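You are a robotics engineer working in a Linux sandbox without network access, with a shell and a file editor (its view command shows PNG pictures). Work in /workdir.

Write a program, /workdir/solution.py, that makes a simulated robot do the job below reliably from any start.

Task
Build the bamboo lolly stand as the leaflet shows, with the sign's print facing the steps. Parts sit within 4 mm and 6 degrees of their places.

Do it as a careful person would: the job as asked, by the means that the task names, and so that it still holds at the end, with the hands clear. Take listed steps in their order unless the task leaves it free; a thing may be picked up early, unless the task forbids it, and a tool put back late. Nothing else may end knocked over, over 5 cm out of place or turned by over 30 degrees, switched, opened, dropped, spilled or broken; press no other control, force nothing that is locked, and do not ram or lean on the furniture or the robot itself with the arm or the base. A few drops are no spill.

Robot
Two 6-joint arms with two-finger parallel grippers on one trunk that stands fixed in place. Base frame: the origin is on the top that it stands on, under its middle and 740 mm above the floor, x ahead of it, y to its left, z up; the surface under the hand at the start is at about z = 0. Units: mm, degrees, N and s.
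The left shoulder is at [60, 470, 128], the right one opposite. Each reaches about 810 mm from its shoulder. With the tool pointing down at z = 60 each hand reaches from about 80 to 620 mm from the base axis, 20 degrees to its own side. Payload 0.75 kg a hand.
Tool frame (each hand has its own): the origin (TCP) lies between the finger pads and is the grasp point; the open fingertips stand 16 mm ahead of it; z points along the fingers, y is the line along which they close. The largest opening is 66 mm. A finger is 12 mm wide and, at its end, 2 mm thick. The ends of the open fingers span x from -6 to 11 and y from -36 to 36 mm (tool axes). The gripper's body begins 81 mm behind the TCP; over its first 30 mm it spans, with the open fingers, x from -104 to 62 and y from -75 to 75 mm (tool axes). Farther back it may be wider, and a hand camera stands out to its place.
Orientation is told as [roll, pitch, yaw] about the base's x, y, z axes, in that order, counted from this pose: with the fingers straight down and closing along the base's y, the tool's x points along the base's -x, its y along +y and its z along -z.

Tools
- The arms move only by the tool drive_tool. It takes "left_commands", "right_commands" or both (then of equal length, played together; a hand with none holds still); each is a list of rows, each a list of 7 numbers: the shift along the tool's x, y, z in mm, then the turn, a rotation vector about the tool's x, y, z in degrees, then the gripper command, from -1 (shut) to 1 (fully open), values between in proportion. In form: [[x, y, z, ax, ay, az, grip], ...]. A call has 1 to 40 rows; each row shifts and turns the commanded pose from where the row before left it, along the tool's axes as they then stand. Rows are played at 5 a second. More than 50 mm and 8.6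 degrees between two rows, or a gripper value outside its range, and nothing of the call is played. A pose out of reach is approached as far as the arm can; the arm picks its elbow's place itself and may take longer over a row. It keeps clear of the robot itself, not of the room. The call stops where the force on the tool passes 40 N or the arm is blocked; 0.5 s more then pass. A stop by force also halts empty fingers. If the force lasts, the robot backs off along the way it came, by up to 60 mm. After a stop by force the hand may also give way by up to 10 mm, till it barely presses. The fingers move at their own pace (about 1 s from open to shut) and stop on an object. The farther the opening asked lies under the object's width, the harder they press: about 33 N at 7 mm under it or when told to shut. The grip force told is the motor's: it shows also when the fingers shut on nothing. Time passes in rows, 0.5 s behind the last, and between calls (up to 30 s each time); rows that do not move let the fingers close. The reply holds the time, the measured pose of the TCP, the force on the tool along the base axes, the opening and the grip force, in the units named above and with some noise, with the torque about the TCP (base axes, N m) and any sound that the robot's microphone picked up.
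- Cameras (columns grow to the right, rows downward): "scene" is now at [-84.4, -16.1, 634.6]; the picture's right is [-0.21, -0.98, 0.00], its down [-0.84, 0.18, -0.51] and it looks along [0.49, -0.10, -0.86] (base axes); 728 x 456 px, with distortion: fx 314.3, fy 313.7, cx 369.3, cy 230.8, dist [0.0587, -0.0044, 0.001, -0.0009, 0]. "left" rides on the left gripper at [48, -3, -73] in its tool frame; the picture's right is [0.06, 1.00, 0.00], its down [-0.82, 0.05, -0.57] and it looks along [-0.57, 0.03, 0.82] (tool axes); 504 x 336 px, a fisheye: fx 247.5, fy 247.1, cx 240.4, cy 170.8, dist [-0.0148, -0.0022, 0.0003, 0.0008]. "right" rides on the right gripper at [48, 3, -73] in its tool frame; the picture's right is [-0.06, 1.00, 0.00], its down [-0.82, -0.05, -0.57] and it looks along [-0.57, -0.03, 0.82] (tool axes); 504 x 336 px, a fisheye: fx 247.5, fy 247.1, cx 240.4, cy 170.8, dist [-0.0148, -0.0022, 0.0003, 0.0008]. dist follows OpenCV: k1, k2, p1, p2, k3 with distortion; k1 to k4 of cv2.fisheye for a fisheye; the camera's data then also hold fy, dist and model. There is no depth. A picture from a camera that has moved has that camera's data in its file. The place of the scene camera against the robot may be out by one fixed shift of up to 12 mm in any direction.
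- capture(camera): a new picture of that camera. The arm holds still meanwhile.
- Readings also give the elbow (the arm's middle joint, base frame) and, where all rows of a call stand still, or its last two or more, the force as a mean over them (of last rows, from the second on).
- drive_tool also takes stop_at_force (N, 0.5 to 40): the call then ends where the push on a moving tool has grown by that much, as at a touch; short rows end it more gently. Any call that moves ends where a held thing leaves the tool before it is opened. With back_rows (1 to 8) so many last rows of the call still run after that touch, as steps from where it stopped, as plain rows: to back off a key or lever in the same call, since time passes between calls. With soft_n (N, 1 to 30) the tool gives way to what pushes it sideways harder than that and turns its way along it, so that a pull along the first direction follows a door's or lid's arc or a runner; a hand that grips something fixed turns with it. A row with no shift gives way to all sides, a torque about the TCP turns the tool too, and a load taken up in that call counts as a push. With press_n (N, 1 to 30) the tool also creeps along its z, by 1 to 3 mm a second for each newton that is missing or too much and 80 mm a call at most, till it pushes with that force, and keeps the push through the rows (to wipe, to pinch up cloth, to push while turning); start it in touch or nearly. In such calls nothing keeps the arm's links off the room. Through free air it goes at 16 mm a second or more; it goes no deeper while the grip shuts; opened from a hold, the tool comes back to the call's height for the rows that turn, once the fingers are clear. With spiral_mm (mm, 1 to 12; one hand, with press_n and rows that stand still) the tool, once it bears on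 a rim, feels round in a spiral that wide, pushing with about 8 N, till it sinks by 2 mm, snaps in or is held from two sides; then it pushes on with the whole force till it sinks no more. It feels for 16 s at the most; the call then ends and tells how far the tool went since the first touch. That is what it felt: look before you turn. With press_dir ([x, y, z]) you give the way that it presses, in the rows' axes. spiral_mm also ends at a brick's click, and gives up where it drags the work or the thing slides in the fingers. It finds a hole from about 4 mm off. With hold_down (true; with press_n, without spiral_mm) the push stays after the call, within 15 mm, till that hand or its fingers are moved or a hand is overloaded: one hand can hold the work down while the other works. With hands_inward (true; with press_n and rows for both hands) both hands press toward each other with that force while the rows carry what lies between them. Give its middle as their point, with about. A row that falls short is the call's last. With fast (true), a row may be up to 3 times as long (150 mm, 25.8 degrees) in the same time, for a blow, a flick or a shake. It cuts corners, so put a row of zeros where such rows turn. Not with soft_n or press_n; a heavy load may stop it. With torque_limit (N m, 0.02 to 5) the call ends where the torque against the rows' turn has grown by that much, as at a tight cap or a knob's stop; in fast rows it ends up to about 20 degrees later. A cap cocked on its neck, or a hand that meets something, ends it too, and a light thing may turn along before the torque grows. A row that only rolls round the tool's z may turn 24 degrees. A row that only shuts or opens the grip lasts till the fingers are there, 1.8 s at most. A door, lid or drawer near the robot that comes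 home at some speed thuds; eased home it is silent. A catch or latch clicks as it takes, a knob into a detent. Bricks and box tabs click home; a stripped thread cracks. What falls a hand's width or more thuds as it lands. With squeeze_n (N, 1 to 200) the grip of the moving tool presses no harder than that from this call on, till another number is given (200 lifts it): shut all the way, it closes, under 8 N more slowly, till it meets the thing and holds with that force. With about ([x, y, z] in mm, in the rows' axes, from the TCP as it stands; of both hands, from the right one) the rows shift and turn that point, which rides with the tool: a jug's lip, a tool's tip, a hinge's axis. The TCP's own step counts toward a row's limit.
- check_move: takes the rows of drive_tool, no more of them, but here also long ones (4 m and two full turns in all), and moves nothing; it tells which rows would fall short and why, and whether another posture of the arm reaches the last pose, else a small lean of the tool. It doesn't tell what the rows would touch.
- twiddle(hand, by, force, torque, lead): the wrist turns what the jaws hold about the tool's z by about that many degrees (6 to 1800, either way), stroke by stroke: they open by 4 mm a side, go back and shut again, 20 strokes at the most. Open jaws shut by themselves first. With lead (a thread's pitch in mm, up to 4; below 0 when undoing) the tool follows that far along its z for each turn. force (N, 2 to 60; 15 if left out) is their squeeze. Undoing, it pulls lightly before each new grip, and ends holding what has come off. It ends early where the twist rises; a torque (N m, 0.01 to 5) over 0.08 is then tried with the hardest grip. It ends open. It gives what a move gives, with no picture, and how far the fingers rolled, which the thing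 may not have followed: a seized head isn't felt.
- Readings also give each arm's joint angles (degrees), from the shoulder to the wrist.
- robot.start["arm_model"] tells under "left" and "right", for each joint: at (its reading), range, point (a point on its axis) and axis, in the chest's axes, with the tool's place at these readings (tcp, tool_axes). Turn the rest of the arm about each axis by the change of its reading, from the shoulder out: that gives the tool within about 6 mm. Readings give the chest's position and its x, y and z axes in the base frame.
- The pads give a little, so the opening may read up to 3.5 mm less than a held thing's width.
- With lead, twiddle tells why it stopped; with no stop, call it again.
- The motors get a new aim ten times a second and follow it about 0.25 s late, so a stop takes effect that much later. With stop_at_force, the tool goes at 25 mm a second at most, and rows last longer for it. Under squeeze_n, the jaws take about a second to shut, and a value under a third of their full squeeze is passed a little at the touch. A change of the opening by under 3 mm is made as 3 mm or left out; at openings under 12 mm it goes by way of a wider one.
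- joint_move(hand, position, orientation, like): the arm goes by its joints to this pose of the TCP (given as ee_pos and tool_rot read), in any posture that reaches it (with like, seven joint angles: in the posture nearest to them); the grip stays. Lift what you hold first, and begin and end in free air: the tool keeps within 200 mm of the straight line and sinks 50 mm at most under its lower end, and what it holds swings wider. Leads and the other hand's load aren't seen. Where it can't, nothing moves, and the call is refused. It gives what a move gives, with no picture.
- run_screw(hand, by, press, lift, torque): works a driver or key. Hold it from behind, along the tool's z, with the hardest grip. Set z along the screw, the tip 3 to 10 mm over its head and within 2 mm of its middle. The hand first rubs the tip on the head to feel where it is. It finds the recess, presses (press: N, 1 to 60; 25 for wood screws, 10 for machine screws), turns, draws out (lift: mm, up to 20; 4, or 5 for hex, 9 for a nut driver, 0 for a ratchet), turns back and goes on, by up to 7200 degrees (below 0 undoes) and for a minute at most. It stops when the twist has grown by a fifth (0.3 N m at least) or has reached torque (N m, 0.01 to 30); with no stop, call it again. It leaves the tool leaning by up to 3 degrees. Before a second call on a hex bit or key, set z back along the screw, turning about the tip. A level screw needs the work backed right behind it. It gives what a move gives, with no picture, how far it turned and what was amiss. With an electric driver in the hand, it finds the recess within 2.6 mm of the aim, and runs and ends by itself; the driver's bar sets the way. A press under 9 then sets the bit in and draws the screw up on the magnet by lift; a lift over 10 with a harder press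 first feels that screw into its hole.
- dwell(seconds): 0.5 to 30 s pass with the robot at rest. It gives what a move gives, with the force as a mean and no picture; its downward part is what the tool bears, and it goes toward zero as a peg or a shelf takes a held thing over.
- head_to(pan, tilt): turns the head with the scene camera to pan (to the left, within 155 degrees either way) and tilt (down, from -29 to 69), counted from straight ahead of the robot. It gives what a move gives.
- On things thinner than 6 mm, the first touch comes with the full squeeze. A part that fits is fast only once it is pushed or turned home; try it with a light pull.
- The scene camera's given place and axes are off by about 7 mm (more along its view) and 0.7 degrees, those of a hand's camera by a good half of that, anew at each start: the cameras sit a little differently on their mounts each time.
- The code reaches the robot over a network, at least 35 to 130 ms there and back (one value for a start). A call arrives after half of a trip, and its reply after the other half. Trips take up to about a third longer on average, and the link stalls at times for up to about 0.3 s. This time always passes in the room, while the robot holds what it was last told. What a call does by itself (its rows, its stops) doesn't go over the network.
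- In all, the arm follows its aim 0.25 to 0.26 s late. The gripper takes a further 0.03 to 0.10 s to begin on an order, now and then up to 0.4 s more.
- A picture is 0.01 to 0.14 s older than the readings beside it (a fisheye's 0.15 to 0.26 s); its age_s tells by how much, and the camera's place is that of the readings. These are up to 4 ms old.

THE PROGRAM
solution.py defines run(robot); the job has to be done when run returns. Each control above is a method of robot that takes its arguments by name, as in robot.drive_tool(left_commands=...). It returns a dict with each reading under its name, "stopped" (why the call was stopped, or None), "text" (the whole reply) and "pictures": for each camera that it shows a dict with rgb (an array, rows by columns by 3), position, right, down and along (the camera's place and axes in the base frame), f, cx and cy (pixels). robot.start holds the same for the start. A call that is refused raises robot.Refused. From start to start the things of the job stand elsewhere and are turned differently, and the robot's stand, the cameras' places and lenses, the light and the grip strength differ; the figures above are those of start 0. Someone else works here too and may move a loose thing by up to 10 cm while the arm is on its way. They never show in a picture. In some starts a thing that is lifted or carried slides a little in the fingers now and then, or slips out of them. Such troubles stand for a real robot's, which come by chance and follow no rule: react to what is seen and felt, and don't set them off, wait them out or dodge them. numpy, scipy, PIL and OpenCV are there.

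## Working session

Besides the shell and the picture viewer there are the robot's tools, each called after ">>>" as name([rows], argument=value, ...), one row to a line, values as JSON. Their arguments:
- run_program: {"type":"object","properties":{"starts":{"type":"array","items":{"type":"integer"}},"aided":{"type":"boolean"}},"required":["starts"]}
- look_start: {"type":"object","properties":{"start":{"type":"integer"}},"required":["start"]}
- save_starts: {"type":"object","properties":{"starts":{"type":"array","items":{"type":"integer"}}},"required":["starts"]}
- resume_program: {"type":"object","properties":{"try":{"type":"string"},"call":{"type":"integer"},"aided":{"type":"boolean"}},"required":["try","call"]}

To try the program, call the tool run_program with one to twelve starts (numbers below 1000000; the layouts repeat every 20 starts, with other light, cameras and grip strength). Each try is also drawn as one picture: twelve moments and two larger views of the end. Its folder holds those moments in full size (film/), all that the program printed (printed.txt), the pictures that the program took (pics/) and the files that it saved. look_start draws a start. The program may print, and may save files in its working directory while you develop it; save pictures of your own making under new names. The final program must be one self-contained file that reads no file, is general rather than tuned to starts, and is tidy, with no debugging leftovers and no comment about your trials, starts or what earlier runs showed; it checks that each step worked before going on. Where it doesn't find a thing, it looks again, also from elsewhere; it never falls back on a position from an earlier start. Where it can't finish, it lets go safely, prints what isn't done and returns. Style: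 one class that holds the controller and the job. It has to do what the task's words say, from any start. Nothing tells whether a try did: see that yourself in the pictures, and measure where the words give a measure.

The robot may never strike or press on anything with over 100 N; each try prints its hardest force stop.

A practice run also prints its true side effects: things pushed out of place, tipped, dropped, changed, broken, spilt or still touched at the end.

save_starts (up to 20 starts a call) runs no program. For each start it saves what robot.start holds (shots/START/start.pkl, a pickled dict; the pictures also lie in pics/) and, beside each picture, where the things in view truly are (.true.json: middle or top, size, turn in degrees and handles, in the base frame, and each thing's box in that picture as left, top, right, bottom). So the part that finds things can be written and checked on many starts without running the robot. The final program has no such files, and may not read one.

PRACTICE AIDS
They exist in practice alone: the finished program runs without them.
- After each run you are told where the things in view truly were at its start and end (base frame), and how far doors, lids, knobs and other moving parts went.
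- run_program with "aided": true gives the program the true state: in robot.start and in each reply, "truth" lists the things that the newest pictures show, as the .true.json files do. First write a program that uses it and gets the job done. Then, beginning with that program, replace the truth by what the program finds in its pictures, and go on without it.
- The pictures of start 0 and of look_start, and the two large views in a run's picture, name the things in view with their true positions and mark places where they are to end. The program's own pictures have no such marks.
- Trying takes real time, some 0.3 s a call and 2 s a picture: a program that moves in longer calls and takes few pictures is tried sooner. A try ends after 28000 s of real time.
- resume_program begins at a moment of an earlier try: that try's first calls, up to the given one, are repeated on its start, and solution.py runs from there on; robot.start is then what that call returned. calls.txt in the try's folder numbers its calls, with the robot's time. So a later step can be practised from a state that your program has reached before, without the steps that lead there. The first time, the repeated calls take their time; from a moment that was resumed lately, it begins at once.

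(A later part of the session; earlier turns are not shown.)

View /tmp/slips.png

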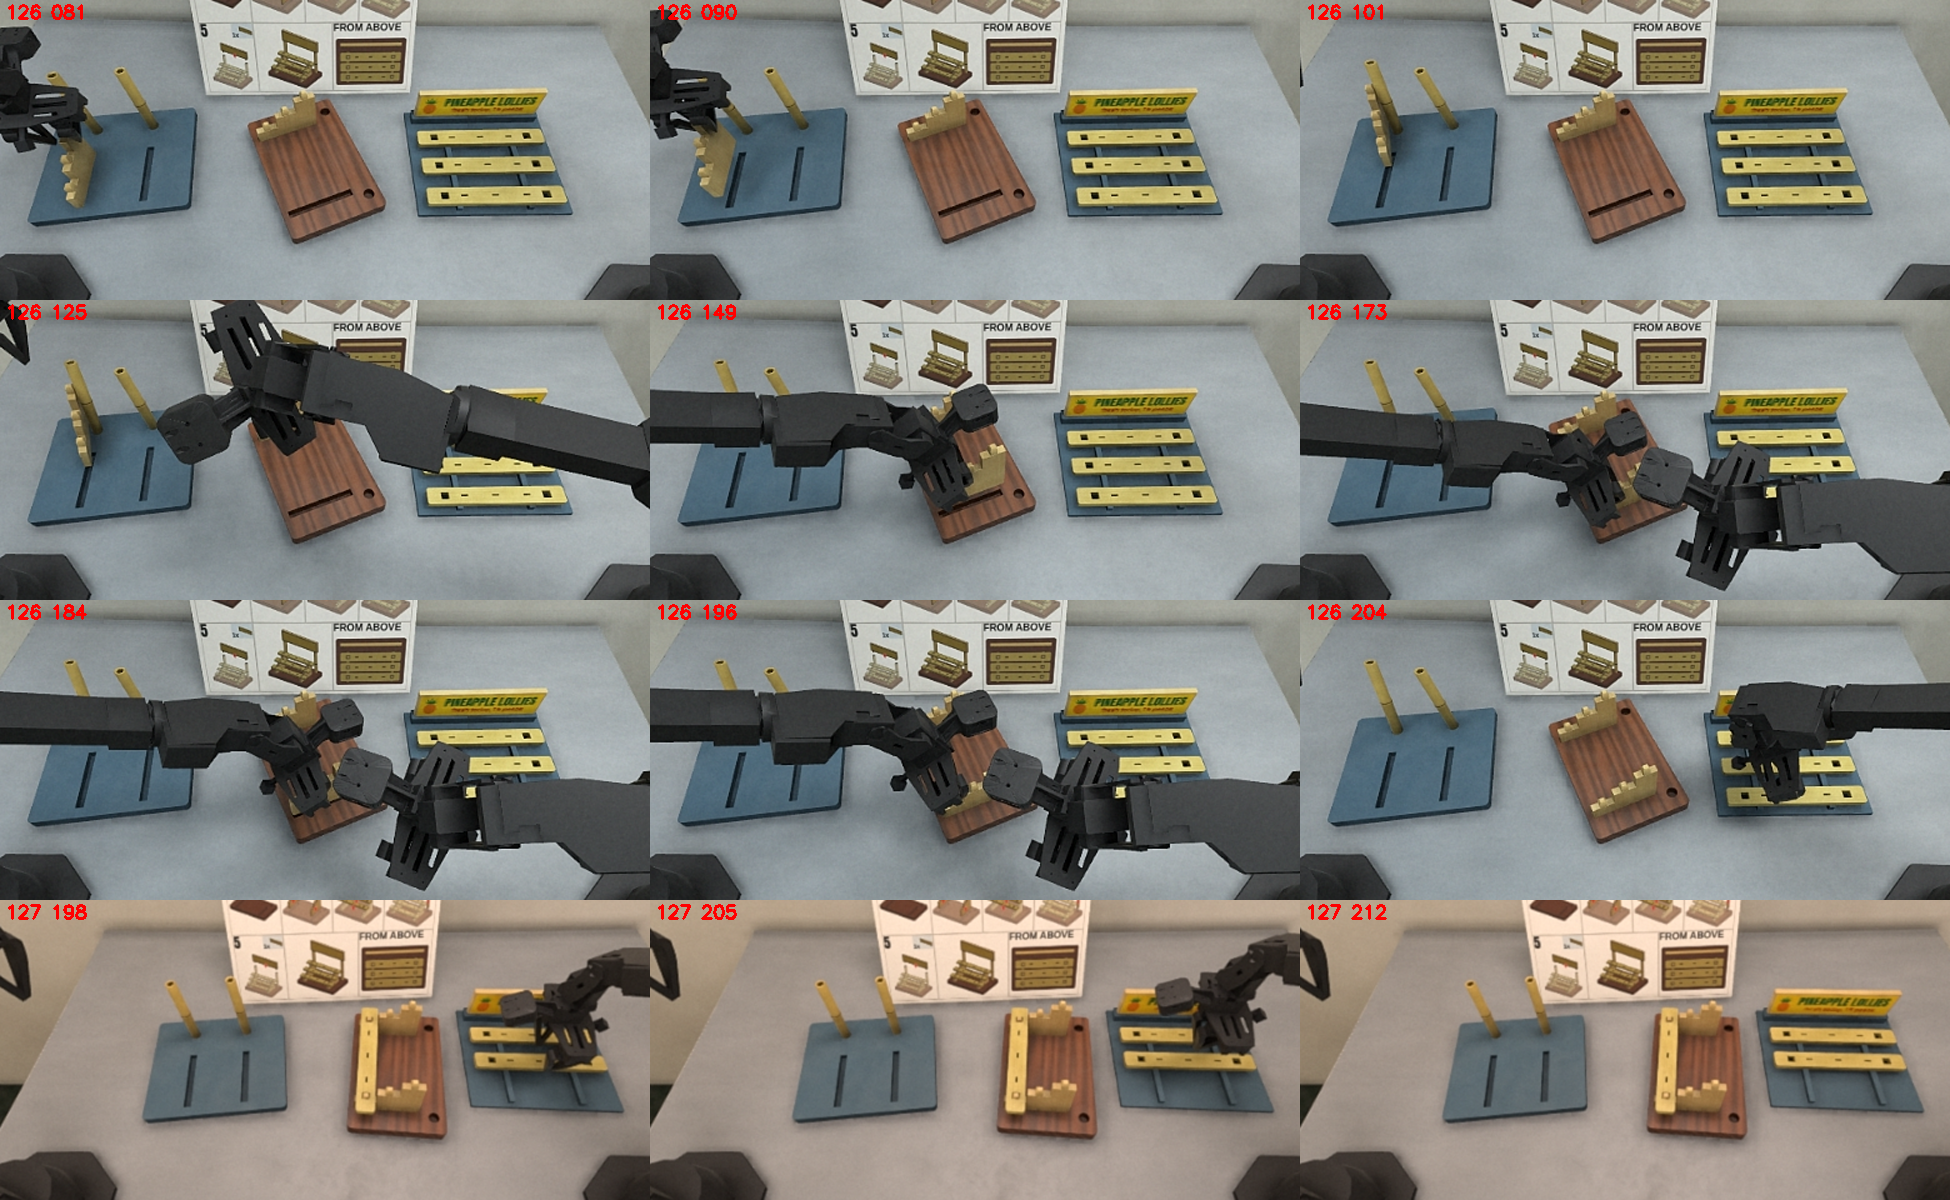

